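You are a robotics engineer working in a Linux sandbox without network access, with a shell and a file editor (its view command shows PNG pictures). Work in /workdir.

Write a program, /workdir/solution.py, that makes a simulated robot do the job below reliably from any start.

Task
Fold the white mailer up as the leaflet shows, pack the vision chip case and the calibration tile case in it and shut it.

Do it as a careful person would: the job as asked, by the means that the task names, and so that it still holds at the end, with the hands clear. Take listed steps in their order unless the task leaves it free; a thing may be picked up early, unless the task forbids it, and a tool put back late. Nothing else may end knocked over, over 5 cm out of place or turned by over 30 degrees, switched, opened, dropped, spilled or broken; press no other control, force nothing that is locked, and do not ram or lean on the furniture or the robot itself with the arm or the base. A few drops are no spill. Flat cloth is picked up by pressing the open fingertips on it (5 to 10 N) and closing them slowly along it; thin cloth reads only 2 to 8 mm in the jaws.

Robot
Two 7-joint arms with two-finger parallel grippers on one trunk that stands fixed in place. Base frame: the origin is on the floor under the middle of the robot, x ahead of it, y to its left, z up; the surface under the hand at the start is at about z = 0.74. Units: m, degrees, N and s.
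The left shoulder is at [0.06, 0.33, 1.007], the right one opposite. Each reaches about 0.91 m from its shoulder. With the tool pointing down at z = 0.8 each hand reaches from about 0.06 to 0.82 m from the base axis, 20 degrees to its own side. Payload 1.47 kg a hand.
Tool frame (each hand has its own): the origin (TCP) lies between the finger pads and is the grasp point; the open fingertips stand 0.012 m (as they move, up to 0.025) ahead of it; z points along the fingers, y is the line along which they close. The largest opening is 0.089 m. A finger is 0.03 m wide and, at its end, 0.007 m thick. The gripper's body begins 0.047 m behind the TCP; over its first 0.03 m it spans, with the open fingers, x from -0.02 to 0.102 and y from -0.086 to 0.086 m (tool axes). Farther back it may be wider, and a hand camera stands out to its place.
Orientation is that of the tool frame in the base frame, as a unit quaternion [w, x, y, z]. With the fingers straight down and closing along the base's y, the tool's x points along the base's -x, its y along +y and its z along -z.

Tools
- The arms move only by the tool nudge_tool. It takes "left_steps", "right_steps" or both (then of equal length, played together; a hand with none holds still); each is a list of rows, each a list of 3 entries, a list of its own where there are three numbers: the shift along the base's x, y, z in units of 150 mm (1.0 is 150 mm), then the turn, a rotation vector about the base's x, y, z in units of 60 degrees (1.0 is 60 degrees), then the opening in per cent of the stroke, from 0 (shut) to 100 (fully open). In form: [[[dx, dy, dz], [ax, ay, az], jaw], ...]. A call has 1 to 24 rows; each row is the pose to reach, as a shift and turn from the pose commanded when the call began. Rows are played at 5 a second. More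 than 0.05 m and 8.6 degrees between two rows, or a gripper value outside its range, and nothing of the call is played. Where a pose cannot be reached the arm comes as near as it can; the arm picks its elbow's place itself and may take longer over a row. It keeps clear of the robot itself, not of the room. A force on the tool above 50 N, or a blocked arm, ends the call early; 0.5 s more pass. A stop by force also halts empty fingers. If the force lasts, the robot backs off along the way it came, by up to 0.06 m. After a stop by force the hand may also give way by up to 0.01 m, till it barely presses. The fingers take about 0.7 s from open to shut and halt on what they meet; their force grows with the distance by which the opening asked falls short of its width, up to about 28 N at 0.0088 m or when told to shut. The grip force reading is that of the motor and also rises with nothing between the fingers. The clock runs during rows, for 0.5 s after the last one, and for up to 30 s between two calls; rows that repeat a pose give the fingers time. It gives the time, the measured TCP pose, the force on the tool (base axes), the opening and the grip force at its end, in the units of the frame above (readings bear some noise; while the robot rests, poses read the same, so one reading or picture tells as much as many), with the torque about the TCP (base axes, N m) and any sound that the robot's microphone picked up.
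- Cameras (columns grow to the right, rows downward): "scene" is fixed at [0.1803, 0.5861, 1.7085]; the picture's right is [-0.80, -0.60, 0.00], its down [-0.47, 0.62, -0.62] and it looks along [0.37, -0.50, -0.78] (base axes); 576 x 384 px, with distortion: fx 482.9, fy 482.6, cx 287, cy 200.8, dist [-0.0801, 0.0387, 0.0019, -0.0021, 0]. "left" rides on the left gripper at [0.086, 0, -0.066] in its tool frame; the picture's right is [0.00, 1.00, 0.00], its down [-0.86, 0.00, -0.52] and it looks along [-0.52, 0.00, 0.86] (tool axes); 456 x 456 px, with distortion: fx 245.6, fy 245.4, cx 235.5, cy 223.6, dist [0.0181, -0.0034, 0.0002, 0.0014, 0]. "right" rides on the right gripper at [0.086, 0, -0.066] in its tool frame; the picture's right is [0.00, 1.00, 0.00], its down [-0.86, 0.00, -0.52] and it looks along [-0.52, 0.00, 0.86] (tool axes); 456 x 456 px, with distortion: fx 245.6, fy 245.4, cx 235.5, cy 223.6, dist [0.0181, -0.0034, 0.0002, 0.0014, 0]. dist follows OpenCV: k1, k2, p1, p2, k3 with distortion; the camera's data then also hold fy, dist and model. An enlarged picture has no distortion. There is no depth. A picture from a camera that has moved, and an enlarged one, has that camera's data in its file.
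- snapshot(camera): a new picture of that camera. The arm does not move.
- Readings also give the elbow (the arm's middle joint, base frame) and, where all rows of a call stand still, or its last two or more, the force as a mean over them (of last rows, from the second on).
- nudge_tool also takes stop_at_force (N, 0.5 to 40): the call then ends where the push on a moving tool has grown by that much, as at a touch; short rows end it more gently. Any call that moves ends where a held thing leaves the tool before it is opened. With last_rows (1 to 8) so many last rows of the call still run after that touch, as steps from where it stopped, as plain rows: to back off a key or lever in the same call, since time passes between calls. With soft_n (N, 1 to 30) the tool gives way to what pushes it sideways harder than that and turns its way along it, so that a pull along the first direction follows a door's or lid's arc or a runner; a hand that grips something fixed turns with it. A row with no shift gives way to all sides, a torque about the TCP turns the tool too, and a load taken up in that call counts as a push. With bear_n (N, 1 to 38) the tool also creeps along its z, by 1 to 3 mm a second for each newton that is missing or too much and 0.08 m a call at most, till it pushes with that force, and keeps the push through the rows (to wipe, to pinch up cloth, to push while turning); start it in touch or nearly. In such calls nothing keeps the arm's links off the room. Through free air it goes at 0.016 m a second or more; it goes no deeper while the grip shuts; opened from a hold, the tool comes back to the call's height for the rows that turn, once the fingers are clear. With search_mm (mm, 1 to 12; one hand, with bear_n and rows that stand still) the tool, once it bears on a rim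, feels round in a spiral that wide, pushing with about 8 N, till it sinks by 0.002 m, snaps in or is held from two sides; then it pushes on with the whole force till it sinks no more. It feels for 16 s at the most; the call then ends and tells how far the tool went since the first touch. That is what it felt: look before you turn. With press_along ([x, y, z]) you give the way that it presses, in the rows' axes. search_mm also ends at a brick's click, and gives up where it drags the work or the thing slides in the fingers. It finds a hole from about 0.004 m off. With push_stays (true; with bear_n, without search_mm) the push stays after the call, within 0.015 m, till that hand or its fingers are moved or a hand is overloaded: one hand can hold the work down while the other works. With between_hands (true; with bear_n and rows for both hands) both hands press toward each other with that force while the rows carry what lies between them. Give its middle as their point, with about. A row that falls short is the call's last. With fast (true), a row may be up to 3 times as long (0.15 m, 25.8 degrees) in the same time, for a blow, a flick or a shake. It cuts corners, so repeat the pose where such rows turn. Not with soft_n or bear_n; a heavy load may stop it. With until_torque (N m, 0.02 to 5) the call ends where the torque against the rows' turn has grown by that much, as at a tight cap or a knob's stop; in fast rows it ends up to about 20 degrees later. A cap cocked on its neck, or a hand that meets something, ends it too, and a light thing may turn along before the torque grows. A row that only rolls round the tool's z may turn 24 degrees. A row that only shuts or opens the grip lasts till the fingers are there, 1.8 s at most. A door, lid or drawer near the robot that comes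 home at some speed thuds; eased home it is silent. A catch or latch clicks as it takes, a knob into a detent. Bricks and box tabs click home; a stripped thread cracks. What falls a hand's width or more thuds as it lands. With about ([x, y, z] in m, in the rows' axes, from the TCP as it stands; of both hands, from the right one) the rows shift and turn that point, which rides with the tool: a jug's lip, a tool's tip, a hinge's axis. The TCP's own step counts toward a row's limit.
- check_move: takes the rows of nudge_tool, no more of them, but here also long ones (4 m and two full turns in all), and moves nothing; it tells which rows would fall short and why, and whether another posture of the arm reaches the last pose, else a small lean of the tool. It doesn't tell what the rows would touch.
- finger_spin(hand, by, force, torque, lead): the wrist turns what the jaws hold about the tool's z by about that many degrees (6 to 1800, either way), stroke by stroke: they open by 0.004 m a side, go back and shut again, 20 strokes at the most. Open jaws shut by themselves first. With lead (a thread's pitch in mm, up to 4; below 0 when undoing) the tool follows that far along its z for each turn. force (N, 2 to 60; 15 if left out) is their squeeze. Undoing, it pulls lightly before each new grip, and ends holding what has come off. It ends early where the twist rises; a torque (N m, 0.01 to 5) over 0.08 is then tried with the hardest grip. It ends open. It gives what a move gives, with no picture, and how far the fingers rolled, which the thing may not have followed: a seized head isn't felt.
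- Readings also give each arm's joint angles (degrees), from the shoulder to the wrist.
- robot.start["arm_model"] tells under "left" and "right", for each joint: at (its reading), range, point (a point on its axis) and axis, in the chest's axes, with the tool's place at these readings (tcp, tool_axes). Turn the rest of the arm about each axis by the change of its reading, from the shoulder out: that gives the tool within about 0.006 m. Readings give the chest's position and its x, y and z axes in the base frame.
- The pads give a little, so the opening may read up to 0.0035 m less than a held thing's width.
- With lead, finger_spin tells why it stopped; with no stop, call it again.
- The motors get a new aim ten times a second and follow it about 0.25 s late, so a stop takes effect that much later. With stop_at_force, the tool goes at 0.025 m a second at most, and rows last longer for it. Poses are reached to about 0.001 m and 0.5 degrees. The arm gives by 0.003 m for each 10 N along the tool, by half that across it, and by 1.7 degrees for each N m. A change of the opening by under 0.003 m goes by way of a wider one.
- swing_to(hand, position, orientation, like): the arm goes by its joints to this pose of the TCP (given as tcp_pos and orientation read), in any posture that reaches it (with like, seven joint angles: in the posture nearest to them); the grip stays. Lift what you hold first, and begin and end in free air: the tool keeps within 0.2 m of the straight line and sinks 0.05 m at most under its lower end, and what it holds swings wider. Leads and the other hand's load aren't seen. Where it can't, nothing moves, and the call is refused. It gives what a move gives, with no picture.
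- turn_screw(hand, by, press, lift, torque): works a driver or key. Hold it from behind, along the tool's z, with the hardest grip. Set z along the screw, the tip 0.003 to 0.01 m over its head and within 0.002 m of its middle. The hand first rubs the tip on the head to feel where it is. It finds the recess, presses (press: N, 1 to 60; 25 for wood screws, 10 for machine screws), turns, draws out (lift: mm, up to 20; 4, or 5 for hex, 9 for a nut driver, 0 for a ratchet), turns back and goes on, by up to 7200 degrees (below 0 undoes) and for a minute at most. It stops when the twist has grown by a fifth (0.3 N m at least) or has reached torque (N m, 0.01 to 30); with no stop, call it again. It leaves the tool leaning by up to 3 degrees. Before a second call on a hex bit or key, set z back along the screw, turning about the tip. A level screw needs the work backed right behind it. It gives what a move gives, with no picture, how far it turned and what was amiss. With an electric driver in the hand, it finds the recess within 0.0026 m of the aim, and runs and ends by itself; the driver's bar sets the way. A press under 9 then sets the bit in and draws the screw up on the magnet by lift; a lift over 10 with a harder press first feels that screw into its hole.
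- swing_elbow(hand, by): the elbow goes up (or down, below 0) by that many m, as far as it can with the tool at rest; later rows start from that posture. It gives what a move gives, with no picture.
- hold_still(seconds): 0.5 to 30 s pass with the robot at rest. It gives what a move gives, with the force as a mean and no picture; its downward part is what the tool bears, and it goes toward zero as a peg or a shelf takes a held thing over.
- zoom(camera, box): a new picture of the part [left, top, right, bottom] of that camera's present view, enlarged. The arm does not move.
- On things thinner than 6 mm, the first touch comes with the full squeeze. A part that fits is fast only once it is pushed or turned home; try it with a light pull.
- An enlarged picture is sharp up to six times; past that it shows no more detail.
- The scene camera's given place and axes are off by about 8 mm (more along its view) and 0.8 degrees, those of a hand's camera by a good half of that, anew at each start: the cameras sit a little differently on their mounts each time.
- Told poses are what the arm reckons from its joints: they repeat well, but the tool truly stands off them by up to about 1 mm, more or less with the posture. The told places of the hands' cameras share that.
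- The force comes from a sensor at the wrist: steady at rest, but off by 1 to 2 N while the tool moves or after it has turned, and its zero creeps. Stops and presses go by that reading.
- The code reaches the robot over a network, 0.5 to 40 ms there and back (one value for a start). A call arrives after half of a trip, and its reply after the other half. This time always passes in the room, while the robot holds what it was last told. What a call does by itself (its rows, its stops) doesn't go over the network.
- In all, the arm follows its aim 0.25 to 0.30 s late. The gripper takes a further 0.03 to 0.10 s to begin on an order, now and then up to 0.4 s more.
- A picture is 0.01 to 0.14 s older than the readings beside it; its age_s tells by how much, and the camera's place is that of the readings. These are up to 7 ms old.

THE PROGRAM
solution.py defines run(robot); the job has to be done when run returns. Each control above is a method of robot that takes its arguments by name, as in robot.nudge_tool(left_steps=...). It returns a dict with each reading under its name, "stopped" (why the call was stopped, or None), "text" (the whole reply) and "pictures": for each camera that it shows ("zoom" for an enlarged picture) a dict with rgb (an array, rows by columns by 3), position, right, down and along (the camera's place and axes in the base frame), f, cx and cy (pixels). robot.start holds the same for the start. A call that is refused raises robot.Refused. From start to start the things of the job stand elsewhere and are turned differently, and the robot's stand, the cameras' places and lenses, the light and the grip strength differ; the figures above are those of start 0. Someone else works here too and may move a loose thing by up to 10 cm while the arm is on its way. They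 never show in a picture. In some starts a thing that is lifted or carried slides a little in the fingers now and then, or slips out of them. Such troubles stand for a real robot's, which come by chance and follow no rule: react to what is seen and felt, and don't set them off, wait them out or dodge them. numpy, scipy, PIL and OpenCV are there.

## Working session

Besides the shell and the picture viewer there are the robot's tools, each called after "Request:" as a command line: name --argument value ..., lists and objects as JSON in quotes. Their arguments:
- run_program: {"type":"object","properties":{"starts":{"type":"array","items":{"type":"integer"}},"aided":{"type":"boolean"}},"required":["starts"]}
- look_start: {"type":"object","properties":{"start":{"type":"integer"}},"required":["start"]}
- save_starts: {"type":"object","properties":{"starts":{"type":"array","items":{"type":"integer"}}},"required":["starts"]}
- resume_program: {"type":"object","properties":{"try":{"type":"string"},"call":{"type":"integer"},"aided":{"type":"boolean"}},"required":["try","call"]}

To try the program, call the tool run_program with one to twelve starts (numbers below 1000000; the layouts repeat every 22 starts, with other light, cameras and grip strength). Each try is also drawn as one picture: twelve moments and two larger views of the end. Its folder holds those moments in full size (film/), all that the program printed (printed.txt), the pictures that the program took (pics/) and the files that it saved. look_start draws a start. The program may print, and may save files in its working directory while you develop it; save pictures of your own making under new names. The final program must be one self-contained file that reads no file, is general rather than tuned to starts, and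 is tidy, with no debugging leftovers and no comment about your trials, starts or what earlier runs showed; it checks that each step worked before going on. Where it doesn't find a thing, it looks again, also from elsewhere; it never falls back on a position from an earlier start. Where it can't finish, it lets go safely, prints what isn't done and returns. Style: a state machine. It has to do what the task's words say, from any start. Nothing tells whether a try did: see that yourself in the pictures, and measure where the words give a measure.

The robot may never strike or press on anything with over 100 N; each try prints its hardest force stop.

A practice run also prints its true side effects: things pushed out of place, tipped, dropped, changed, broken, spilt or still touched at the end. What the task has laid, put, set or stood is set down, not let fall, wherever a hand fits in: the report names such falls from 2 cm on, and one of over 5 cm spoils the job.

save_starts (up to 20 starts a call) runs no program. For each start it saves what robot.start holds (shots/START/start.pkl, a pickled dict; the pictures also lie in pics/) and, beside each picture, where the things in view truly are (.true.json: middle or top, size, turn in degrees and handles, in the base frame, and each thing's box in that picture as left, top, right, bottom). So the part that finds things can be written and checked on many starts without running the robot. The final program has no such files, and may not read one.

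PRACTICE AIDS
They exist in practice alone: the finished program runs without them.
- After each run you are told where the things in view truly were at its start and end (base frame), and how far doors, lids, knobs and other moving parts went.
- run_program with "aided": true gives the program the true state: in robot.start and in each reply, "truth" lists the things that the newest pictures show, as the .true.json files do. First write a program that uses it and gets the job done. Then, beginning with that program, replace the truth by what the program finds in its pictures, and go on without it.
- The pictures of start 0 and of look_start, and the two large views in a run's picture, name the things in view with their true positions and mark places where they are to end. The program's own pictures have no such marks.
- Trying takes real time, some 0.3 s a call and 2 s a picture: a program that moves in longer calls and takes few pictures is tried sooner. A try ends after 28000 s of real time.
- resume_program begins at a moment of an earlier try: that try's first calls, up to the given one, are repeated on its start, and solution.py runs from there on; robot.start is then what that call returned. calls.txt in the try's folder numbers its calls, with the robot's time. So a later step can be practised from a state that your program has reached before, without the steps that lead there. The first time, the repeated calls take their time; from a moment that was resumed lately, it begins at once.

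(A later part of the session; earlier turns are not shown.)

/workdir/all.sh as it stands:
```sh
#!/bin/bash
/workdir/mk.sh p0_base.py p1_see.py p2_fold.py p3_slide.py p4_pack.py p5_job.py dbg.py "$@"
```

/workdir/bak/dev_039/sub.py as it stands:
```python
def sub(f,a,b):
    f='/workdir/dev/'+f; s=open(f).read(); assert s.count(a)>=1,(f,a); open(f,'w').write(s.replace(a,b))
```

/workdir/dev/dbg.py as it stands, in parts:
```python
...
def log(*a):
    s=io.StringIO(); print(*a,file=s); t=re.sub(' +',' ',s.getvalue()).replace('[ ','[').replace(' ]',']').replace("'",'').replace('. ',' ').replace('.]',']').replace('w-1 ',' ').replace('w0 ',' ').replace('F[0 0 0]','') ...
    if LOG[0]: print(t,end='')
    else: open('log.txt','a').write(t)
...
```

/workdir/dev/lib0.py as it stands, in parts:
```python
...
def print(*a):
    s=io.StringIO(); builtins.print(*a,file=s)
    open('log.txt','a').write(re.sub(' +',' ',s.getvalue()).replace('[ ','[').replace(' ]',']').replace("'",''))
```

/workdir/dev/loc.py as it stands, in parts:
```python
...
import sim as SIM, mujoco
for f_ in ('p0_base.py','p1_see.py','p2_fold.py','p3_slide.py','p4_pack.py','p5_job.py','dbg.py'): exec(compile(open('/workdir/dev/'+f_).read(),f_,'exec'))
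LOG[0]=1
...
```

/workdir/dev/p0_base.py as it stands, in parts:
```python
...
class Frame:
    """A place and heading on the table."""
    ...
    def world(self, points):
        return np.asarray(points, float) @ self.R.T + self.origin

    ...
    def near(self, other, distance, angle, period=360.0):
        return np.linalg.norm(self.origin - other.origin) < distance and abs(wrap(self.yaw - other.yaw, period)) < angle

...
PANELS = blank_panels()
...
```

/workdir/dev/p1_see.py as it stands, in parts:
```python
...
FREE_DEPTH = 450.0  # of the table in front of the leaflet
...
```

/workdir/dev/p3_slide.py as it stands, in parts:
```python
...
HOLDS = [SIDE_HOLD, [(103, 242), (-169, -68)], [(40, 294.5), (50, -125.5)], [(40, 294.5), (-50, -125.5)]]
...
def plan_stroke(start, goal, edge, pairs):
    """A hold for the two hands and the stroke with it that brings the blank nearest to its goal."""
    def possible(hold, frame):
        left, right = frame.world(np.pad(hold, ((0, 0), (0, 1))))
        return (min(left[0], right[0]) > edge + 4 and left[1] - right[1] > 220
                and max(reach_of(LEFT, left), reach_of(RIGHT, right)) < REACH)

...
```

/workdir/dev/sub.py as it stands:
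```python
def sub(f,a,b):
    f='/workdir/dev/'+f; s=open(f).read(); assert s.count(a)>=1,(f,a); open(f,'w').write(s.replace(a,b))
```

View /workdir/view/a.png

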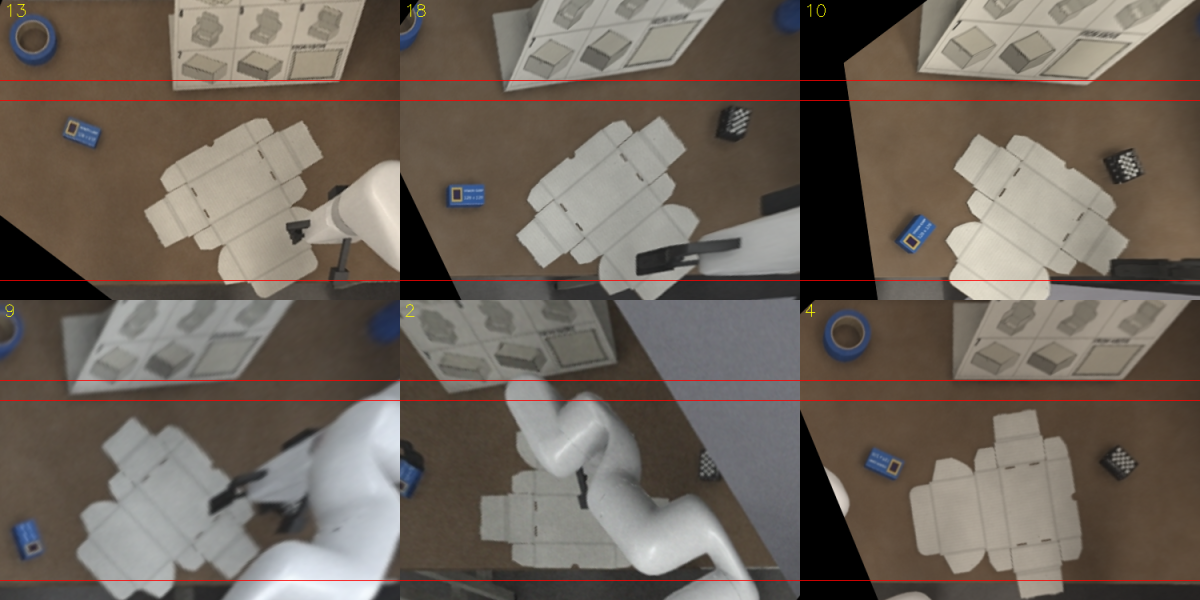

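```bash
cd /workdir && python3 - <<'E'
exec(open('/workdir/dev/sub.py').read())
sub('p3_slide.py','''        return (min(left[0], right[0]) > edge + 4 and left[1] - right[1] > 220
''','''        return (all(4 < x - edge < FREE_DEPTH - 70 for x in (left[0], right[0])) and left[1] - right[1] > 220
''')
E
cat > /tmp/v8.py <<'E'
exec(open('/workdir/dev/loc.py').read())
def plan(F,edge):
    goal=Frame(edge+75,20,-90); out=[]
    for _ in range(6):
        if F.near(goal,5,3): break
        st=plan_stroke(F,goal,edge,HOLDS)
        if not st: out.append('DRAG'); break
        far=max(f.world((*h,0))[0] for f in st[1] for h in st[0].values())-edge
        rim=max(f.world(np.vstack([p.outline for p in PANELS.values()]))[:,0].max() for f in st[1])-edge
        F=st[1][-1]; out.append((round(F.yaw),round(far),round(rim)))
    return out
for s,(x,y,yaw,e) in {13:(614,-94,119,366),18:(666,-4,129,466),4:(562,-59,9,366),9:(618,37,43,416),10:(594,-97,55,416),7:(600,-83,-47,365),17:(570,60,27,366),19:(571,-64,35,366),12:(563,63,-139,366),16:(594,0,-50,366)}.items(): print(s,plan(Frame(x,y,yaw),e))
rng=np.random.default_rng(0); n=d=0
while n<150:
    e=rng.choice([317,367,417,467]); F=Frame(e+rng.uniform(100,250),rng.uniform(-100,100),rng.uniform(-180,180)); X=F.world(np.vstack([p.outline for p in PANELS.values()]))[:,0]-e
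    if X.min()<-50 or X.max()>440: continue
    n+=1; o=plan(F,e)
    if 'DRAG' in o or len(o)>3: print(e,round(F.x-e),round(F.y),round(F.yaw),o)
E
python3 /tmp/v8.py
```

```text
13 [(-173, 314, 448), (-90, 344, 420)]
18 [(176, 259, 418), (-129, 274, 409), (-90, 143, 368)]
4 [(-66, 358, 432), (-90, 143, 397)]
9 [(-35, 324, 415), (-90, 220, 383)]
10 [(-8, 318, 420), (-59, 338, 420), (-90, 143, 392)]
7 [(-90, 301, 497)]
17 [(-67, 359, 432), (-90, 143, 397)]
19 [(-59, 360, 423), (-90, 143, 377)]
12 [(-90, 280, 444)]
16 [(-90, 285, 497)]
467 193 35 -39 ['DRAG']
```

```bash
cd /workdir && ./all.sh
cat > sm.sh <<'E'
#!/bin/bash
# sm.sh RUNPREFIX : unusual lines of each log
for d in /workdir/runs/$1*; do echo "## $(basename $d) $(grep -o 'edge=[0-9]*' $d/log.txt | head -1) $(grep -E '^ look' $d/log.txt | grep -oE '(front|lw|rw|tuck|lid)=[-0-9/]*' | tr '\n' ' ' | awk '{print $1,$5,$7,$9,$(NF-2)}')"; grep -E "^(TROUBLE| !)" $d/log.txt | grep -v "click, click\|row 1\]" | cut -c1-${2:-170} | head -12; done
E
chmod +x sm.sh
```

```text
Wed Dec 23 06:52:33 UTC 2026
```

Request:
run_program --starts '[22,23,26,33,34,36,37,38,39,41]' --aided true

```text
start 22: the program ran to its end; ended at 761 s after 343 calls; force stops 0; side effects: none; picture: runs/046_start22/film.png
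truly, at the start (base frame, m): white mailer middle [0.539, 0.015, 0.741], turned -42.0 degrees; vision chip case middle [0.697, 0.401, 0.749], turned -159.0 degrees; white mailer inside top [0.541, 0.018, 0.743], turned -42.0 degrees; calibration tile case middle [0.572, -0.242, 0.749], turned -171.0 degrees; white mailer front wall middle [0.479, -0.051, 0.741], turned to 0.0 degrees (shut 90.0, open 0.0); white mailer right front ear middle [0.573, -0.135, 0.741], turned to -0.0 degrees (shut 90.0, open 0.0); white mailer left front ear middle [0.386, 0.034, 0.741], turned to -0.0 degrees (shut 90.0, open 0.0); white mailer right outer wall middle [0.638, -0.074, 0.741], turned to -0.0 degrees (shut 90.0, open 0.0); white mailer right wall top middle [0.663, -0.097, 0.741], turned to 0.0 degrees (shut 90.0, open 0.0); white mailer right inner wall middle [0.688, -0.119, 0.741], turned to 0.0 degrees (shut 90.0, open 0.0); white mailer left outer wall middle [0.439, 0.105, 0.741], turned to -0.0 degrees (shut 90.0, open 0.0); white mailer left wall top middle [0.414, 0.128, 0.741], turned to -0.0 degrees (shut 90.0, open 0.0); white mailer back wall middle [0.599, 0.082, 0.741], turned to -0.0 degrees (shut 90.0, open 0.0); white mailer right back ear middle [0.691, -0.004, 0.741], turned to 0.0 degrees (shut 90.0, open 0.0); white mailer left inner wall middle [0.389, 0.15, 0.741], turned to 0.0 degrees (shut 90.0, open 0.0); white mailer left back ear middle [0.504, 0.165, 0.741], turned to 0.0 degrees (shut 90.0, open 0.0)
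truly, at the end (base frame, m): white mailer left wall top middle [0.49, 0.25, 0.802], turned to 92.3 degrees (shut 90.0, open 0.0); white mailer left lid wing middle [0.491, 0.243, 0.778], turned to 89.0 degrees (shut 90.0, open 0.0); white mailer left outer wall middle [0.49, 0.254, 0.772], turned to 89.6 degrees (shut 90.0, open 0.0); white mailer left inner wall middle [0.49, 0.247, 0.772], turned to 87.0 degrees (shut 90.0, open 0.0); white mailer lid middle [0.491, 0.15, 0.8], turned to 91.1 degrees (shut 90.0, open 0.0); white mailer back wall middle [0.549, 0.15, 0.772], turned to 91.2 degrees (shut 90.0, open 0.0); white mailer front wall middle [0.431, 0.15, 0.772], turned to 89.1 degrees (shut 90.0, open 0.0); white mailer right wall top middle [0.491, 0.05, 0.802], turned to 92.4 degrees (shut 90.0, open 0.0); white mailer right lid wing middle [0.491, 0.058, 0.778], turned to 89.0 degrees (shut 90.0, open 0.0); white mailer right inner wall middle [0.491, 0.054, 0.772], turned to 86.9 degrees (shut 90.0, open 0.0); white mailer right outer wall middle [0.491, 0.047, 0.772], turned to 89.6 degrees (shut 90.0, open 0.0)
truly, parts that move: white mailer front wall turns from 90 (shut) to 0 (open) degrees: 0 at the start, -9.8 to 146.3 on the way, 89.1 at the end; white mailer right front ear turns from 90 (shut) to 0 (open) degrees: -0 at the start, -27.6 to 159.4 on the way, 89.5 at the end; white mailer left front ear turns from 90 (shut) to 0 (open) degrees: -0 at the start, -27.6 to 161.8 on the way, 89.5 at the end; white mailer right outer wall turns from 90 (shut) to 0 (open) degrees: -0 at the start, -0 to 90.4 on the way, 89.6 at the end; white mailer right wall top turns from 90 (shut) to 0 (open) degrees: 0 at the start, 0 to 99.3 on the way,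 92.4 at the end; white mailer right inner wall turns from 90 (shut) to 0 (open) degrees: 0 at the start, 0 to 107.4 on the way, 86.9 at the end; white mailer left outer wall turns from 90 (shut) to 0 (open) degrees: -0 at the start, -0 to 90.4 on the way, 89.6 at the end; white mailer left wall top turns from 90 (shut) to 0 (open) degrees: -0 at the start, -0 to 98.7 on the way, 92.3 at the end
The mailer is folded, packed and shut.

start 23: the program ran to its end; ended at 833 s after 397 calls; force stops 0; side effects: none; picture: runs/046_start23/film.png
truly, at the start (base frame, m): white mailer middle [0.48, 0.093, 0.741], turned -74.0 degrees; vision chip case middle [0.533, 0.376, 0.749], turned -141.0 degrees; white mailer inside top [0.484, 0.094, 0.743], turned -74.0 degrees; calibration tile case middle [0.644, -0.192, 0.749], turned 48.0 degrees; white mailer right front ear middle [0.429, -0.053, 0.741], turned to -0.0 degrees (shut 90.0, open 0.0); white mailer left inner wall middle [0.427, 0.286, 0.741], turned to 0.0 degrees (shut 90.0, open 0.0); white mailer left wall top middle [0.435, 0.254, 0.741], turned to 0.0 degrees (shut 90.0, open 0.0); white mailer left front ear middle [0.362, 0.19, 0.741], turned to -0.0 degrees (shut 90.0, open 0.0); white mailer left outer wall middle [0.445, 0.222, 0.741], turned to -0.0 degrees (shut 90.0, open 0.0); white mailer right wall top middle [0.525, -0.069, 0.741], turned to 0.0 degrees (shut 90.0, open 0.0); white mailer right outer wall middle [0.516, -0.037, 0.741], turned to -0.0 degrees (shut 90.0, open 0.0); white mailer right inner wall middle [0.534, -0.101, 0.741], turned to 0.0 degrees (shut 90.0, open 0.0); white mailer front wall middle [0.394, 0.069, 0.741], turned to 0.0 degrees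 (shut 90.0, open 0.0); white mailer left back ear middle [0.532, 0.238, 0.741], turned to 0.0 degrees (shut 90.0, open 0.0); white mailer right back ear middle [0.599, -0.005, 0.741], turned to 0.0 degrees (shut 90.0, open 0.0); white mailer left lid wing middle [0.622, 0.251, 0.741], turned to 0.0 degrees (shut 90.0, open 0.0)
truly, at the end (base frame, m): white mailer left wall top middle [0.491, 0.251, 0.802], turned to 91.7 degrees (shut 90.0, open 0.0); white mailer left lid wing middle [0.492, 0.243, 0.778], turned to 89.5 degrees (shut 90.0, open 0.0); white mailer left outer wall middle [0.491, 0.254, 0.772], turned to 89.6 degrees (shut 90.0, open 0.0); white mailer left inner wall middle [0.491, 0.247, 0.772], turned to 87.6 degrees (shut 90.0, open 0.0); white mailer lid middle [0.491, 0.15, 0.8], turned to 91.1 degrees (shut 90.0, open 0.0); white mailer back wall middle [0.549, 0.15, 0.772], turned to 91.2 degrees (shut 90.0, open 0.0); white mailer front wall middle [0.431, 0.151, 0.772], turned to 89.1 degrees (shut 90.0, open 0.0); white mailer tuck flap middle [0.434, 0.151, 0.771], turned to 88.5 degrees (shut 90.0, open 0.0); white mailer right wall top middle [0.49, 0.05, 0.802], turned to 92.4 degrees (shut 90.0, open 0.0); white mailer right lid wing middle [0.49, 0.058, 0.778], turned to 89.0 degrees (shut 90.0, open 0.0); white mailer right inner wall middle [0.49, 0.054, 0.772], turned to 86.9 degrees (shut 90.0, open 0.0); white mailer right outer wall middle [0.49, 0.047, 0.772], turned to 89.6 degrees (shut 90.0, open 0.0)
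truly, parts that move: white mailer right front ear turns from 90 (shut) to 0 (open) degrees: -0 at the start, -28.9 to 162.2 on the way, 89.5 at the end; white mailer left inner wall turns from 90 (shut) to 0 (open) degrees: 0 at the start, 0 to 109.3 on the way, 87.6 at the end; white mailer left wall top turns from 90 (shut) to 0 (open) degrees: 0 at the start, -0.1 to 99.3 on the way, 91.7 at the end; white mailer left front ear turns from 90 (shut) to 0 (open) degrees: -0 at the start, -28.9 to 159 on the way, 89.5 at the end; white mailer left outer wall turns from 90 (shut) to 0 (open) degrees: -0 at the start, -0 to 90.4 on the way, 89.6 at the end; white mailer right wall top turns from 90 (shut) to 0 (open) degrees: 0 at the start, -0.1 to 99.3 on the way, 92.4 at the end; white mailer right outer wall turns from 90 (shut) to 0 (open) degrees: -0 at the start, -0 to 90.5 on the way, 89.6 at the end; white mailer right inner wall turns from 90 (shut) to 0 (open) degrees: 0 at the start, 0 to 106.9 on the way, 86.9 at the end
Trouble: a move was stopped in row 6 (right hand): the arm was blocked; the commanded pose is now the measured one
Trouble: still to do: fold the right ears in
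Trouble: still to do: pack the calibration tile case
Trouble: the calibration tile case is not to be seen
The mailer is folded, packed and shut.

start 26: the program ran to its end; ended at 792 s after 362 calls; force stops 0; side effects: none; picture: runs/046_start26/film.png
truly, at the start (base frame, m): white mailer middle [0.562, -0.059, 0.741], turned 9.0 degrees; vision chip case middle [0.659, 0.304, 0.749], turned 66.0 degrees; white mailer inside top [0.562, -0.055, 0.743], turned 9.0 degrees; calibration tile case middle [0.663, -0.278, 0.749], turned -133.0 degrees; white mailer left lid wing middle [0.421, 0.099, 0.741], turned to 0.0 degrees (shut 90.0, open 0.0); white mailer left back ear middle [0.424, 0.008, 0.741], turned to 0.0 degrees (shut 90.0, open 0.0); white mailer lid middle [0.534, 0.116, 0.741], turned to -0.0 degrees (shut 90.0, open 0.0); white mailer tuck flap middle [0.521, 0.199, 0.741], turned to -0.0 degrees (shut 90.0, open 0.0); white mailer back wall middle [0.548, 0.029, 0.741], turned to -0.0 degrees (shut 90.0, open 0.0); white mailer left wall top middle [0.396, -0.086, 0.741], turned to -0.0 degrees (shut 90.0, open 0.0); white mailer left outer wall middle [0.43, -0.081, 0.741], turned to -0.0 degrees (shut 90.0, open 0.0); white mailer left inner wall middle [0.364, -0.091, 0.741], turned to -0.0 degrees (shut 90.0, open 0.0); white mailer right lid wing middle [0.647, 0.135, 0.741], turned to 0.0 degrees (shut 90.0, open 0.0); white mailer left front ear middle [0.452, -0.166, 0.741], turned to -0.0 degrees (shut 90.0, open 0.0)
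truly, at the end (base frame, m): white mailer left wall top middle [0.497, 0.247, 0.803], turned to 88.7 degrees (shut 90.0, open 0.0); white mailer left lid wing middle [0.497, 0.239, 0.778], turned to 89.0 degrees (shut 90.0, open 0.0); white mailer left outer wall middle [0.497, 0.25, 0.772], turned to 89.5 degrees (shut 90.0, open 0.0); white mailer left inner wall middle [0.497, 0.243, 0.773], turned to 90.6 degrees (shut 90.0, open 0.0); white mailer lid middle [0.496, 0.146, 0.8], turned to 91.1 degrees (shut 90.0, open 0.0); white mailer back wall middle [0.554, 0.146, 0.772], turned to 91.2 degrees (shut 90.0, open 0.0); white mailer front wall middle [0.437, 0.147, 0.772], turned to 89.1 degrees (shut 90.0, open 0.0); white mailer tuck flap middle [0.44, 0.147, 0.771], turned to 88.5 degrees (shut 90.0, open 0.0); white mailer right wall top middle [0.495, 0.046, 0.802], turned to 92.1 degrees (shut 90.0, open 0.0); white mailer right lid wing middle [0.495, 0.054, 0.778], turned to 89.8 degrees (shut 90.0, open 0.0); white mailer right inner wall middle [0.495, 0.05, 0.772], turned to 87.2 degrees (shut 90.0, open 0.0); white mailer right outer wall middle [0.495, 0.043, 0.772], turned to 89.6 degrees (shut 90.0, open 0.0)
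truly, parts that move: white mailer left lid wing turns from 90 (shut) to 0 (open) degrees: 0 at the start, -0.2 to 150.8 on the way, 89 at the end; white mailer left back ear turns from 90 (shut) to 0 (open) degrees: 0 at the start, 0 to 140.9 on the way, 89.5 at the end; white mailer lid turns from 90 (shut) to 0 (open) degrees: -0 at the start, -3.7 to 91.1 on the way, 91.1 at the end; white mailer tuck flap turns from 90 (shut) to 0 (open) degrees: -0 at the start, -0.9 to 119.9 on the way, 88.5 at the end; white mailer back wall turns from 90 (shut) to 0 (open) degrees: -0 at the start, -5.2 to 133.1 on the way, 91.2 at the end; white mailer left wall top turns from 90 (shut) to 0 (open) degrees: -0 at the start, -0 to 99.2 on the way, 88.7 at the end; white mailer left outer wall turns from 90 (shut) to 0 (open) degrees: -0 at the start, -0 to 90.4 on the way, 89.5 at the end; white mailer left inner wall turns from 90 (shut) to 0 (open) degrees: -0 at the start, -0 to 109 on the way, 90.6 at the end
The mailer is folded, packed and shut.

start 33: the program ran to its end; ended at 773 s after 361 calls; force stops 0; side effects: none; picture: runs/046_start33/film.png
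truly, at the start (base frame, m): white mailer middle [0.538, -0.006, 0.741], turned -96.0 degrees; vision chip case middle [0.767, 0.266, 0.749], turned 128.0 degrees; white mailer inside top [0.542, -0.006, 0.743], turned -96.0 degrees; calibration tile case middle [0.755, -0.229, 0.749], turned -97.0 degrees; scrap tray middle [0.73, 0.915, 0.751], turned -90.0 degrees
truly, at the end (base frame, m): white mailer left wall top middle [0.504, 0.253, 0.802], turned to 92.3 degrees (shut 90.0, open 0.0); white mailer left lid wing middle [0.504, 0.244, 0.778], turned to 89.9 degrees (shut 90.0, open 0.0); white mailer left outer wall middle [0.504, 0.256, 0.772], turned to 89.6 degrees (shut 90.0, open 0.0); white mailer left inner wall middle [0.504, 0.249, 0.772], turned to 87.0 degrees (shut 90.0, open 0.0); white mailer lid middle [0.504, 0.152, 0.8], turned to 91.3 degrees (shut 90.0, open 0.0); white mailer front wall middle [0.444, 0.153, 0.772], turned to 89.3 degrees (shut 90.0, open 0.0); white mailer tuck flap middle [0.447, 0.152, 0.771], turned to 88.3 degrees (shut 90.0, open 0.0); white mailer back wall middle [0.562, 0.152, 0.772], turned to 91.0 degrees (shut 90.0, open 0.0); white mailer right wall top middle [0.503, 0.052, 0.802], turned to 92.3 degrees (shut 90.0, open 0.0); white mailer right lid wing middle [0.504, 0.06, 0.778], turned to 89.1 degrees (shut 90.0, open 0.0); white mailer right inner wall middle [0.503, 0.056, 0.772], turned to 87.0 degrees (shut 90.0, open 0.0); white mailer right outer wall middle [0.503, 0.049, 0.772], turned to 89.6 degrees (shut 90.0, open 0.0)
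truly, parts that move: white mailer right inner wall turns from 90 (shut) to 0 (open) degrees: 0 at the start, 0 to 109.7 on the way, 87 at the end; white mailer right wall top turns from 90 (shut) to 0 (open) degrees: 0 at the start, 0 to 99.4 on the way, 92.3 at the end; white mailer left inner wall turns from 90 (shut) to 0 (open) degrees: 0 at the start, 0 to 110.5 on the way, 87 at the end; white mailer left wall top turns from 90 (shut) to 0 (open) degrees: 0 at the start, 0 to 99.2 on the way, 92.3 at the end; white mailer right outer wall turns from 90 (shut) to 0 (open) degrees: -0 at the start, -0 to 90.5 on the way, 89.6 at the end; white mailer left front ear turns from 90 (shut) to 0 (open) degrees: -0 at the start, -28.6 to 161.1 on the way, 89.5 at the end; white mailer left outer wall turns from 90 (shut) to 0 (open) degrees: -0 at the start, -0 to 90.4 on the way, 89.6 at the end; white mailer right front ear turns from 90 (shut) to 0 (open) degrees: -0 at the start, -28.6 to 161.3 on the way, 89.5 at the end
The mailer is folded, packed and shut.

start 34: the program ran to its end; ended at 754 s after 347 calls; force stops 0; side effects: none; picture: runs/046_start34/film.png
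truly, at the start (base frame, m): white mailer middle [0.563, 0.063, 0.741], turned -139.0 degrees; vision chip case middle [0.475, 0.256, 0.749], turned -148.0 degrees; white mailer inside top [0.565, 0.06, 0.743], turned -139.0 degrees; calibration tile case middle [0.646, -0.391, 0.749], turned 97.0 degrees; white mailer right lid wing middle [0.593, -0.146, 0.741], turned to 0.0 degrees (shut 90.0, open 0.0); white mailer right back ear middle [0.525, -0.086, 0.741], turned to 0.0 degrees (shut 90.0, open 0.0); white mailer front wall middle [0.504, 0.131, 0.741], turned to 0.0 degrees (shut 90.0, open 0.0); white mailer tuck flap middle [0.734, -0.134, 0.741], turned to -0.0 degrees (shut 90.0, open 0.0); white mailer right front ear middle [0.41, 0.048, 0.741], turned to -0.0 degrees (shut 90.0, open 0.0); white mailer lid middle [0.679, -0.071, 0.741], turned to -0.0 degrees (shut 90.0, open 0.0); white mailer left front ear middle [0.6, 0.213, 0.741], turned to -0.0 degrees (shut 90.0, open 0.0); white mailer right inner wall middle [0.411, -0.068, 0.741], turned to 0.0 degrees (shut 90.0, open 0.0); white mailer right wall top middle [0.436, -0.046, 0.741], turned to 0.0 degrees (shut 90.0, open 0.0); white mailer right outer wall middle [0.461, -0.024, 0.741], turned to -0.0 degrees (shut 90.0, open 0.0); white mailer back wall middle [0.621, -0.004, 0.741], turned to -0.0 degrees (shut 90.0, open 0.0); white mailer left outer wall middle [0.664, 0.151, 0.741], turned to -0.0 degrees (shut 90.0, open 0.0)
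truly, at the end (base frame, m): white mailer left wall top middle [0.494, 0.25, 0.802], turned to 90.9 degrees (shut 90.0, open 0.0); white mailer left lid wing middle [0.494, 0.242, 0.778], turned to 89.0 degrees (shut 90.0, open 0.0); white mailer left outer wall middle [0.494, 0.253, 0.772], turned to 89.6 degrees (shut 90.0, open 0.0); white mailer left inner wall middle [0.494, 0.246, 0.772], turned to 88.4 degrees (shut 90.0, open 0.0); white mailer lid middle [0.495, 0.149, 0.8], turned to 91.1 degrees (shut 90.0, open 0.0); white mailer back wall middle [0.553, 0.15, 0.772], turned to 91.2 degrees (shut 90.0, open 0.0); white mailer front wall middle [0.435, 0.149, 0.772], turned to 89.1 degrees (shut 90.0, open 0.0); white mailer tuck flap middle [0.438, 0.149, 0.771], turned to 88.5 degrees (shut 90.0, open 0.0); white mailer right wall top middle [0.495, 0.049, 0.802], turned to 92.1 degrees (shut 90.0, open 0.0); white mailer right lid wing middle [0.496, 0.057, 0.778], turned to 89.7 degrees (shut 90.0, open 0.0); white mailer right inner wall middle [0.495, 0.053, 0.772], turned to 87.3 degrees (shut 90.0, open 0.0); white mailer right outer wall middle [0.495, 0.046, 0.772], turned to 89.6 degrees (shut 90.0, open 0.0)
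truly, parts that move: white mailer right lid wing turns from 90 (shut) to 0 (open) degrees: 0 at the start, 0 to 155.5 on the way, 89.7 at the end; white mailer right back ear turns from 90 (shut) to 0 (open) degrees: 0 at the start, 0 to 143.4 on the way, 89.5 at the end; white mailer front wall turns from 90 (shut) to 0 (open) degrees: 0 at the start, -9.1 to 146.1 on the way, 89.1 at the end; white mailer tuck flap turns from 90 (shut) to 0 (open) degrees: -0 at the start, -0.2 to 120.4 on the way, 88.5 at the end; white mailer right front ear turns from 90 (shut) to 0 (open) degrees: -0 at the start, -27.2 to 161.7 on the way, 89.5 at the end; white mailer lid turns from 90 (shut) to 0 (open) degrees: -0 at the start, -3.6 to 91.1 on the way, 91.1 at the end; white mailer left front ear turns from 90 (shut) to 0 (open) degrees: -0 at the start, -27.2 to 158.4 on the way, 89.5 at the end; white mailer right inner wall turns from 90 (shut) to 0 (open) degrees: 0 at the start, 0 to 107.6 on the way, 87.3 at the end
The mailer is folded, packed and shut.

start 36: the program ran to its end; ended at 761 s after 341 calls; force stops 0; side effects: none; picture: runs/046_start36/film.png
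truly, at the start (base frame, m): white mailer middle [0.563, -0.053, 0.741], turned -112.0 degrees; vision chip case middle [0.557, 0.271, 0.749], turned 80.0 degrees; white mailer inside top [0.567, -0.054, 0.743], turned -112.0 degrees; calibration tile case middle [0.505, -0.504, 0.749], turned -131.0 degrees; white mailer left front ear middle [0.529, 0.097, 0.741], turned to -0.0 degrees (shut 90.0, open 0.0); white mailer front wall middle [0.48, -0.019, 0.741], turned to 0.0 degrees (shut 90.0, open 0.0); white mailer right inner wall middle [0.488, -0.239, 0.741], turned to 0.0 degrees (shut 90.0, open 0.0); white mailer right wall top middle [0.5, -0.208, 0.741], turned to 0.0 degrees (shut 90.0, open 0.0); white mailer left outer wall middle [0.613, 0.071, 0.741], turned to -0.0 degrees (shut 90.0, open 0.0); white mailer right outer wall middle [0.513, -0.177, 0.741], turned to -0.0 degrees (shut 90.0, open 0.0); white mailer left wall top middle [0.626, 0.103, 0.741], turned to 0.0 degrees (shut 90.0, open 0.0); white mailer right back ear middle [0.598, -0.203, 0.741], turned to 0.0 degrees (shut 90.0, open 0.0); white mailer left inner wall middle [0.638, 0.134, 0.741], turned to 0.0 degrees (shut 90.0, open 0.0); white mailer right front ear middle [0.434, -0.137, 0.741], turned to -0.0 degrees (shut 90.0, open 0.0); white mailer right lid wing middle [0.686, -0.226, 0.741], turned to 0.0 degrees (shut 90.0, open 0.0); white mailer left back ear middle [0.692, 0.031, 0.741], turned to 0.0 degrees (shut 90.0, open 0.0)
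truly, at the end (base frame, m): white mailer left wall top middle [0.493, 0.252, 0.802], turned to 92.3 degrees (shut 90.0, open 0.0); white mailer left lid wing middle [0.493, 0.244, 0.778], turned to 89.3 degrees (shut 90.0, open 0.0); white mailer left outer wall middle [0.493, 0.255, 0.772], turned to 89.6 degrees (shut 90.0, open 0.0); white mailer left inner wall middle [0.493, 0.248, 0.772], turned to 87.0 degrees (shut 90.0, open 0.0); white mailer lid middle [0.492, 0.151, 0.8], turned to 91.1 degrees (shut 90.0, open 0.0); white mailer back wall middle [0.55, 0.151, 0.772], turned to 91.2 degrees (shut 90.0, open 0.0); white mailer front wall middle [0.432, 0.152, 0.772], turned to 89.1 degrees (shut 90.0, open 0.0); white mailer tuck flap middle [0.435, 0.152, 0.771], turned to 88.5 degrees (shut 90.0, open 0.0); white mailer right wall top middle [0.491, 0.051, 0.802], turned to 93.0 degrees (shut 90.0, open 0.0); white mailer right lid wing middle [0.491, 0.059, 0.778], turned to 89.3 degrees (shut 90.0, open 0.0); white mailer right inner wall middle [0.491, 0.055, 0.772], turned to 86.3 degrees (shut 90.0, open 0.0); white mailer right outer wall middle [0.491, 0.048, 0.772], turned to 89.6 degrees (shut 90.0, open 0.0)
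truly, parts that move: white mailer left front ear turns from 90 (shut) to 0 (open) degrees: -0 at the start, -27.9 to 161 on the way, 89.5 at the end; white mailer front wall turns from 90 (shut) to 0 (open) degrees: 0 at the start, -9.5 to 146.9 on the way, 89.1 at the end; white mailer right inner wall turns from 90 (shut) to 0 (open) degrees: 0 at the start, 0 to 106.3 on the way, 86.3 at the end; white mailer right wall top turns from 90 (shut) to 0 (open) degrees: 0 at the start, 0 to 99.4 on the way, 93 at the end; white mailer left outer wall turns from 90 (shut) to 0 (open) degrees: -0 at the start, -0 to 90.4 on the way, 89.6 at the end; white mailer right outer wall turns from 90 (shut) to 0 (open) degrees: -0 at the start, -0 to 90.4 on the way, 89.6 at the end; white mailer left wall top turns from 90 (shut) to 0 (open) degrees: 0 at the start, 0 to 98.5 on the way, 92.3 at the end; white mailer right back ear turns from 90 (shut) to 0 (open) degrees: 0 at the start, 0 to 142.9 on the way, 89.5 at the end
The mailer is folded, packed and shut.

start 37: the program ran to its end; ended at 757 s after 348 calls; force stops 1, the hardest at 50 N; side effects: none; picture: runs/046_start37/film.png
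truly, at the start (base frame, m): white mailer middle [0.44, 0.018, 0.741], turned -93.0 degrees; vision chip case middle [0.693, 0.212, 0.749], turned -129.0 degrees; white mailer inside top [0.444, 0.017, 0.743], turned -93.0 degrees; calibration tile case middle [0.658, -0.23, 0.749], turned -127.0 degrees
truly, at the end (base frame, m): white mailer left wall top middle [0.495, 0.253, 0.802], turned to 92.3 degrees (shut 90.0, open 0.0); white mailer left lid wing middle [0.497, 0.244, 0.778], turned to 90.6 degrees (shut 90.0, open 0.0); white mailer left outer wall middle [0.495, 0.256, 0.772], turned to 89.6 degrees (shut 90.0, open 0.0); white mailer left inner wall middle [0.495, 0.249, 0.772], turned to 87.0 degrees (shut 90.0, open 0.0); white mailer lid middle [0.496, 0.152, 0.8], turned to 92.3 degrees (shut 90.0, open 0.0); white mailer back wall middle [0.553, 0.152, 0.772], turned to 90.0 degrees (shut 90.0, open 0.0); white mailer front wall middle [0.435, 0.153, 0.772], turned to 89.7 degrees (shut 90.0, open 0.0); white mailer tuck flap middle [0.439, 0.153, 0.771], turned to 87.2 degrees (shut 90.0, open 0.0); white mailer right wall top middle [0.494, 0.052, 0.803], turned to 85.0 degrees (shut 90.0, open 0.0); white mailer right lid wing middle [0.495, 0.06, 0.778], turned to 89.5 degrees (shut 90.0, open 0.0); white mailer right inner wall middle [0.494, 0.056, 0.773], turned to 94.3 degrees (shut 90.0, open 0.0); white mailer right outer wall middle [0.494, 0.049, 0.772], turned to 89.6 degrees (shut 90.0, open 0.0)
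truly, parts that move: white mailer left inner wall turns from 90 (shut) to 0 (open) degrees: 0 at the start, 0 to 110.1 on the way, 87 at the end; white mailer left wall top turns from 90 (shut) to 0 (open) degrees: 0 at the start, 0 to 99 on the way, 92.3 at the end; white mailer left outer wall turns from 90 (shut) to 0 (open) degrees: -0 at the start, -0 to 90.4 on the way, 89.6 at the end; white mailer left back ear turns from 90 (shut) to 0 (open) degrees: 0 at the start, 0 to 142.5 on the way, 89.5 at the end; white mailer right outer wall turns from 90 (shut) to 0 (open) degrees: -0 at the start, -0 to 90.4 on the way, 89.6 at the end; white mailer left front ear turns from 90 (shut) to 0 (open) degrees: -0 at the start, -17.5 to 161.5 on the way, 89.5 at the end; white mailer left lid wing turns from 90 (shut) to 0 (open) degrees: 0 at the start, -0.1 to 153.9 on the way, 90.6 at the end; white mailer right lid wing turns from 90 (shut) to 0 (open) degrees: 0 at the start, 0 to 152 on the way, 89.5 at the end
Trouble: a move was stopped in row 24 (left hand): the force on the tool passed its limit at 50 N (the readings are from after the stop); the commanded pose is now the measured one
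The mailer is folded, packed and shut.

start 38: the program ran to its end; ended at 751 s after 346 calls; force stops 0; side effects: none; picture: runs/046_start38/film.png
truly, at the start (base frame, m): white mailer middle [0.594, 0.0, 0.741], turned -50.0 degrees; vision chip case middle [0.604, 0.282, 0.749], turned 180.0 degrees; white mailer inside top [0.597, 0.002, 0.743], turned -50.0 degrees; calibration tile case middle [0.663, -0.325, 0.749], turned 34.0 degrees; white mailer left inner wall middle [0.464, 0.153, 0.741], turned to 0.0 degrees (shut 90.0, open 0.0); white mailer left wall top middle [0.486, 0.128, 0.741], turned to 0.0 degrees (shut 90.0, open 0.0); white mailer left back ear middle [0.58, 0.153, 0.741], turned to 0.0 degrees (shut 90.0, open 0.0); white mailer left outer wall middle [0.507, 0.102, 0.741], turned to -0.0 degrees (shut 90.0, open 0.0); white mailer left lid wing middle [0.656, 0.202, 0.741], turned to 0.0 degrees (shut 90.0, open 0.0); white mailer left front ear middle [0.445, 0.039, 0.741], turned to -0.0 degrees (shut 90.0, open 0.0); white mailer back wall middle [0.662, 0.058, 0.741], turned to -0.0 degrees (shut 90.0, open 0.0); white mailer lid middle [0.729, 0.114, 0.741], turned to -0.0 degrees (shut 90.0, open 0.0); white mailer front wall middle [0.526, -0.058, 0.741], turned to 0.0 degrees (shut 90.0, open 0.0); white mailer tuck flap middle [0.794, 0.169, 0.741], turned to -0.0 degrees (shut 90.0, open 0.0); white mailer right front ear middle [0.608, -0.153, 0.741], turned to -0.0 degrees (shut 90.0, open 0.0); white mailer right back ear middle [0.743, -0.04, 0.741], turned to 0.0 degrees (shut 90.0, open 0.0)
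truly, at the end (base frame, m): white mailer left wall top middle [0.506, 0.25, 0.802], turned to 92.0 degrees (shut 90.0, open 0.0); white mailer left lid wing middle [0.507, 0.242, 0.778], turned to 89.3 degrees (shut 90.0, open 0.0); white mailer left outer wall middle [0.506, 0.253, 0.772], turned to 89.6 degrees (shut 90.0, open 0.0); white mailer left inner wall middle [0.506, 0.246, 0.772], turned to 87.3 degrees (shut 90.0, open 0.0); white mailer lid middle [0.507, 0.15, 0.8], turned to 91.7 degrees (shut 90.0, open 0.0); white mailer front wall middle [0.447, 0.15, 0.772], turned to 89.6 degrees (shut 90.0, open 0.0); white mailer tuck flap middle [0.45, 0.15, 0.771], turned to 87.9 degrees (shut 90.0, open 0.0); white mailer back wall middle [0.565, 0.15, 0.772], turned to 90.7 degrees (shut 90.0, open 0.0); white mailer right wall top middle [0.506, 0.049, 0.802], turned to 93.0 degrees (shut 90.0, open 0.0); white mailer right lid wing middle [0.507, 0.058, 0.778], turned to 90.0 degrees (shut 90.0, open 0.0); white mailer right inner wall middle [0.506, 0.053, 0.772], turned to 86.3 degrees (shut 90.0, open 0.0); white mailer right outer wall middle [0.506, 0.046, 0.772], turned to 89.6 degrees (shut 90.0, open 0.0)
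truly, parts that move: white mailer left inner wall turns from 90 (shut) to 0 (open) degrees: 0 at the start, 0 to 111.2 on the way, 87.3 at the end; white mailer left wall top turns from 90 (shut) to 0 (open) degrees: 0 at the start, 0 to 98.4 on the way, 92 at the end; white mailer left back ear turns from 90 (shut) to 0 (open) degrees: 0 at the start, 0 to 144.5 on the way, 89.5 at the end; white mailer left outer wall turns from 90 (shut) to 0 (open) degrees: -0 at the start, -0 to 90.4 on the way, 89.6 at the end; white mailer left lid wing turns from 90 (shut) to 0 (open) degrees: 0 at the start, -0.3 to 152.6 on the way, 89.3 at the end; white mailer left front ear turns from 90 (shut) to 0 (open) degrees: -0 at the start, -36.4 to 160.2 on the way, 89.5 at the end; white mailer back wall turns from 90 (shut) to 0 (open) degrees: -0 at the start, -4.6 to 132.9 on the way, 90.7 at the end; white mailer lid turns from 90 (shut) to 0 (open) degrees: -0 at the start, -3.7 to 91.7 on the way, 91.7 at the end
The mailer is folded, packed and shut.

start 39: the program ran to its end; ended at 809 s after 368 calls; force stops 0; side effects: none; picture: runs/046_start39/film.png
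truly, at the start (base frame, m): white mailer middle [0.57, 0.06, 0.741], turned 27.0 degrees; vision chip case middle [0.688, 0.327, 0.749], turned -137.0 degrees; white mailer inside top [0.569, 0.063, 0.743], turned 27.0 degrees; calibration tile case middle [0.595, -0.288, 0.749], turned 28.0 degrees; white mailer lid middle [0.49, 0.218, 0.741], turned to -0.0 degrees (shut 90.0, open 0.0); white mailer tuck flap middle [0.452, 0.293, 0.741], turned to -0.0 degrees (shut 90.0, open 0.0); white mailer left lid wing middle [0.388, 0.167, 0.741], turned to 0.0 degrees (shut 90.0, open 0.0); white mailer back wall middle [0.53, 0.14, 0.741], turned to -0.0 degrees (shut 90.0, open 0.0); white mailer right lid wing middle [0.592, 0.271, 0.741], turned to 0.0 degrees (shut 90.0, open 0.0); white mailer left back ear middle [0.418, 0.081, 0.741], turned to 0.0 degrees (shut 90.0, open 0.0); white mailer right back ear middle [0.643, 0.196, 0.741], turned to 0.0 degrees (shut 90.0, open 0.0); white mailer left outer wall middle [0.451, -0.001, 0.741], turned to -0.0 degrees (shut 90.0, open 0.0); white mailer left wall top middle [0.421, -0.016, 0.741], turned to -0.0 degrees (shut 90.0, open 0.0); white mailer right outer wall middle [0.69, 0.121, 0.741], turned to -0.0 degrees (shut 90.0, open 0.0); white mailer left inner wall middle [0.391, -0.031, 0.741], turned to -0.0 degrees (shut 90.0, open 0.0); white mailer right wall top middle [0.72, 0.136, 0.741], turned to 0.0 degrees (shut 90.0, open 0.0)
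truly, at the end (base frame, m): white mailer left wall top middle [0.505, 0.248, 0.802], turned to 92.1 degrees (shut 90.0, open 0.0); white mailer left lid wing middle [0.505, 0.24, 0.778], turned to 89.2 degrees (shut 90.0, open 0.0); white mailer left outer wall middle [0.505, 0.251, 0.772], turned to 89.6 degrees (shut 90.0, open 0.0); white mailer left inner wall middle [0.505, 0.244, 0.772], turned to 87.2 degrees (shut 90.0, open 0.0); white mailer lid middle [0.505, 0.148, 0.8], turned to 91.1 degrees (shut 90.0, open 0.0); white mailer front wall middle [0.446, 0.148, 0.772], turned to 89.1 degrees (shut 90.0, open 0.0); white mailer tuck flap middle [0.449, 0.148, 0.771], turned to 88.5 degrees (shut 90.0, open 0.0); white mailer back wall middle [0.563, 0.148, 0.772], turned to 91.2 degrees (shut 90.0, open 0.0); white mailer right wall top middle [0.505, 0.048, 0.802], turned to 92.7 degrees (shut 90.0, open 0.0); white mailer right lid wing middle [0.505, 0.055, 0.778], turned to 89.0 degrees (shut 90.0, open 0.0); white mailer right inner wall middle [0.505, 0.051, 0.772], turned to 86.6 degrees (shut 90.0, open 0.0); white mailer right outer wall middle [0.505, 0.044, 0.772], turned to 89.6 degrees (shut 90.0, open 0.0)
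truly, parts that move: white mailer lid turns from 90 (shut) to 0 (open) degrees: -0 at the start, -3.3 to 91.2 on the way, 91.1 at the end; white mailer tuck flap turns from 90 (shut) to 0 (open) degrees: -0 at the start, -0.1 to 121.1 on the way, 88.5 at the end; white mailer left lid wing turns from 90 (shut) to 0 (open) degrees: 0 at the start, -0.8 to 151.8 on the way, 89.2 at the end; white mailer back wall turns from 90 (shut) to 0 (open) degrees: -0 at the start, -4.3 to 133.5 on the way, 91.2 at the end; white mailer right lid wing turns from 90 (shut) to 0 (open) degrees: 0 at the start, 0 to 154.5 on the way, 89 at the end; white mailer left back ear turns from 90 (shut) to 0 (open) degrees: 0 at the start, 0 to 143.7 on the way, 89.5 at the end; white mailer right back ear turns from 90 (shut) to 0 (open) degrees: 0 at the start, 0 to 142.9 on the way, 89.5 at the end; white mailer left outer wall turns from 90 (shut) to 0 (open) degrees: -0 at the start, -0 to 90.4 on the way, 89.6 at the end
The mailer is folded, packed and shut.

start 41: the program ran to its end; ended at 818 s after 363 calls; force stops 0; side effects: none; picture: runs/046_start41/film.png
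truly, at the start (base frame, m): white mailer middle [0.571, -0.064, 0.741], turned 35.0 degrees; vision chip case middle [0.55, 0.365, 0.749], turned 10.0 degrees; white mailer inside top [0.569, -0.061, 0.743], turned 35.0 degrees; calibration tile case middle [0.568, -0.34, 0.749], turned -119.0 degrees; white mailer tuck flap middle [0.422, 0.151, 0.741], turned to -0.0 degrees (shut 90.0, open 0.0); white mailer right lid wing middle [0.564, 0.148, 0.741], turned to 0.0 degrees (shut 90.0, open 0.0); white mailer lid middle [0.47, 0.082, 0.741], turned to -0.0 degrees (shut 90.0, open 0.0); white mailer right back ear middle [0.625, 0.08, 0.741], turned to 0.0 degrees (shut 90.0, open 0.0); white mailer back wall middle [0.52, 0.01, 0.741], turned to -0.0 degrees (shut 90.0, open 0.0); white mailer left inner wall middle [0.405, -0.178, 0.741], turned to 0.0 degrees (shut 90.0, open 0.0); white mailer left wall top middle [0.433, -0.159, 0.741], turned to 0.0 degrees (shut 90.0, open 0.0); white mailer left lid wing middle [0.375, 0.018, 0.741], turned to 0.0 degrees (shut 90.0, open 0.0); white mailer left outer wall middle [0.461, -0.14, 0.741], turned to -0.0 degrees (shut 90.0, open 0.0); white mailer left front ear middle [0.517, -0.208, 0.741], turned to -0.0 degrees (shut 90.0, open 0.0); white mailer left back ear middle [0.417, -0.063, 0.741], turned to 0.0 degrees (shut 90.0, open 0.0); white mailer right outer wall middle [0.681, 0.012, 0.741], turned to -0.0 degrees (shut 90.0, open 0.0)
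truly, at the end (base frame, m): white mailer left wall top middle [0.493, 0.249, 0.802], turned to 90.9 degrees (shut 90.0, open 0.0); white mailer left lid wing middle [0.494, 0.241, 0.778], turned to 89.6 degrees (shut 90.0, open 0.0); white mailer left outer wall middle [0.493, 0.253, 0.772], turned to 89.6 degrees (shut 90.0, open 0.0); white mailer left inner wall middle [0.493, 0.246, 0.772], turned to 88.4 degrees (shut 90.0, open 0.0); white mailer lid middle [0.494, 0.149, 0.8], turned to 91.6 degrees (shut 90.0, open 0.0); white mailer back wall middle [0.551, 0.149, 0.772], turned to 90.7 degrees (shut 90.0, open 0.0); white mailer front wall middle [0.434, 0.15, 0.772], turned to 89.6 degrees (shut 90.0, open 0.0); white mailer tuck flap middle [0.437, 0.15, 0.771], turned to 88.0 degrees (shut 90.0, open 0.0); white mailer right wall top middle [0.492, 0.049, 0.802], turned to 93.0 degrees (shut 90.0, open 0.0); white mailer right lid wing middle [0.493, 0.058, 0.778], turned to 91.9 degrees (shut 90.0, open 0.0); white mailer right inner wall middle [0.492, 0.053, 0.772], turned to 86.3 degrees (shut 90.0, open 0.0); white mailer right outer wall middle [0.492, 0.046, 0.772], turned to 89.6 degrees (shut 90.0, open 0.0)
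truly, parts that move: white mailer tuck flap turns from 90 (shut) to 0 (open) degrees: -0 at the start, -0.3 to 120.9 on the way, 88 at the end; white mailer right lid wing turns from 90 (shut) to 0 (open) degrees: 0 at the start, 0 to 156.1 on the way, 91.9 at the end; white mailer lid turns from 90 (shut) to 0 (open) degrees: -0 at the start, -3.7 to 91.6 on the way, 91.6 at the end; white mailer right back ear turns from 90 (shut) to 0 (open) degrees: 0 at the start, 0 to 146 on the way, 89.5 at the end; white mailer back wall turns from 90 (shut) to 0 (open) degrees: -0 at the start, -5.2 to 133 on the way, 90.7 at the end; white mailer left inner wall turns from 90 (shut) to 0 (open) degrees: 0 at the start, 0 to 108.4 on the way, 88.4 at the end; white mailer left wall top turns from 90 (shut) to 0 (open) degrees: 0 at the start, 0 to 99 on the way, 90.9 at the end; white mailer left lid wing turns from 90 (shut) to 0 (open) degrees: 0 at the start, -1.2 to 153 on the way, 89.6 at the end
Trouble: a move was stopped in row 23 (left hand): the held thing left the tool; the commanded pose is now the measured one
Trouble: still to do: pack the vision chip case
The mailer is folded, packed and shut.
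```

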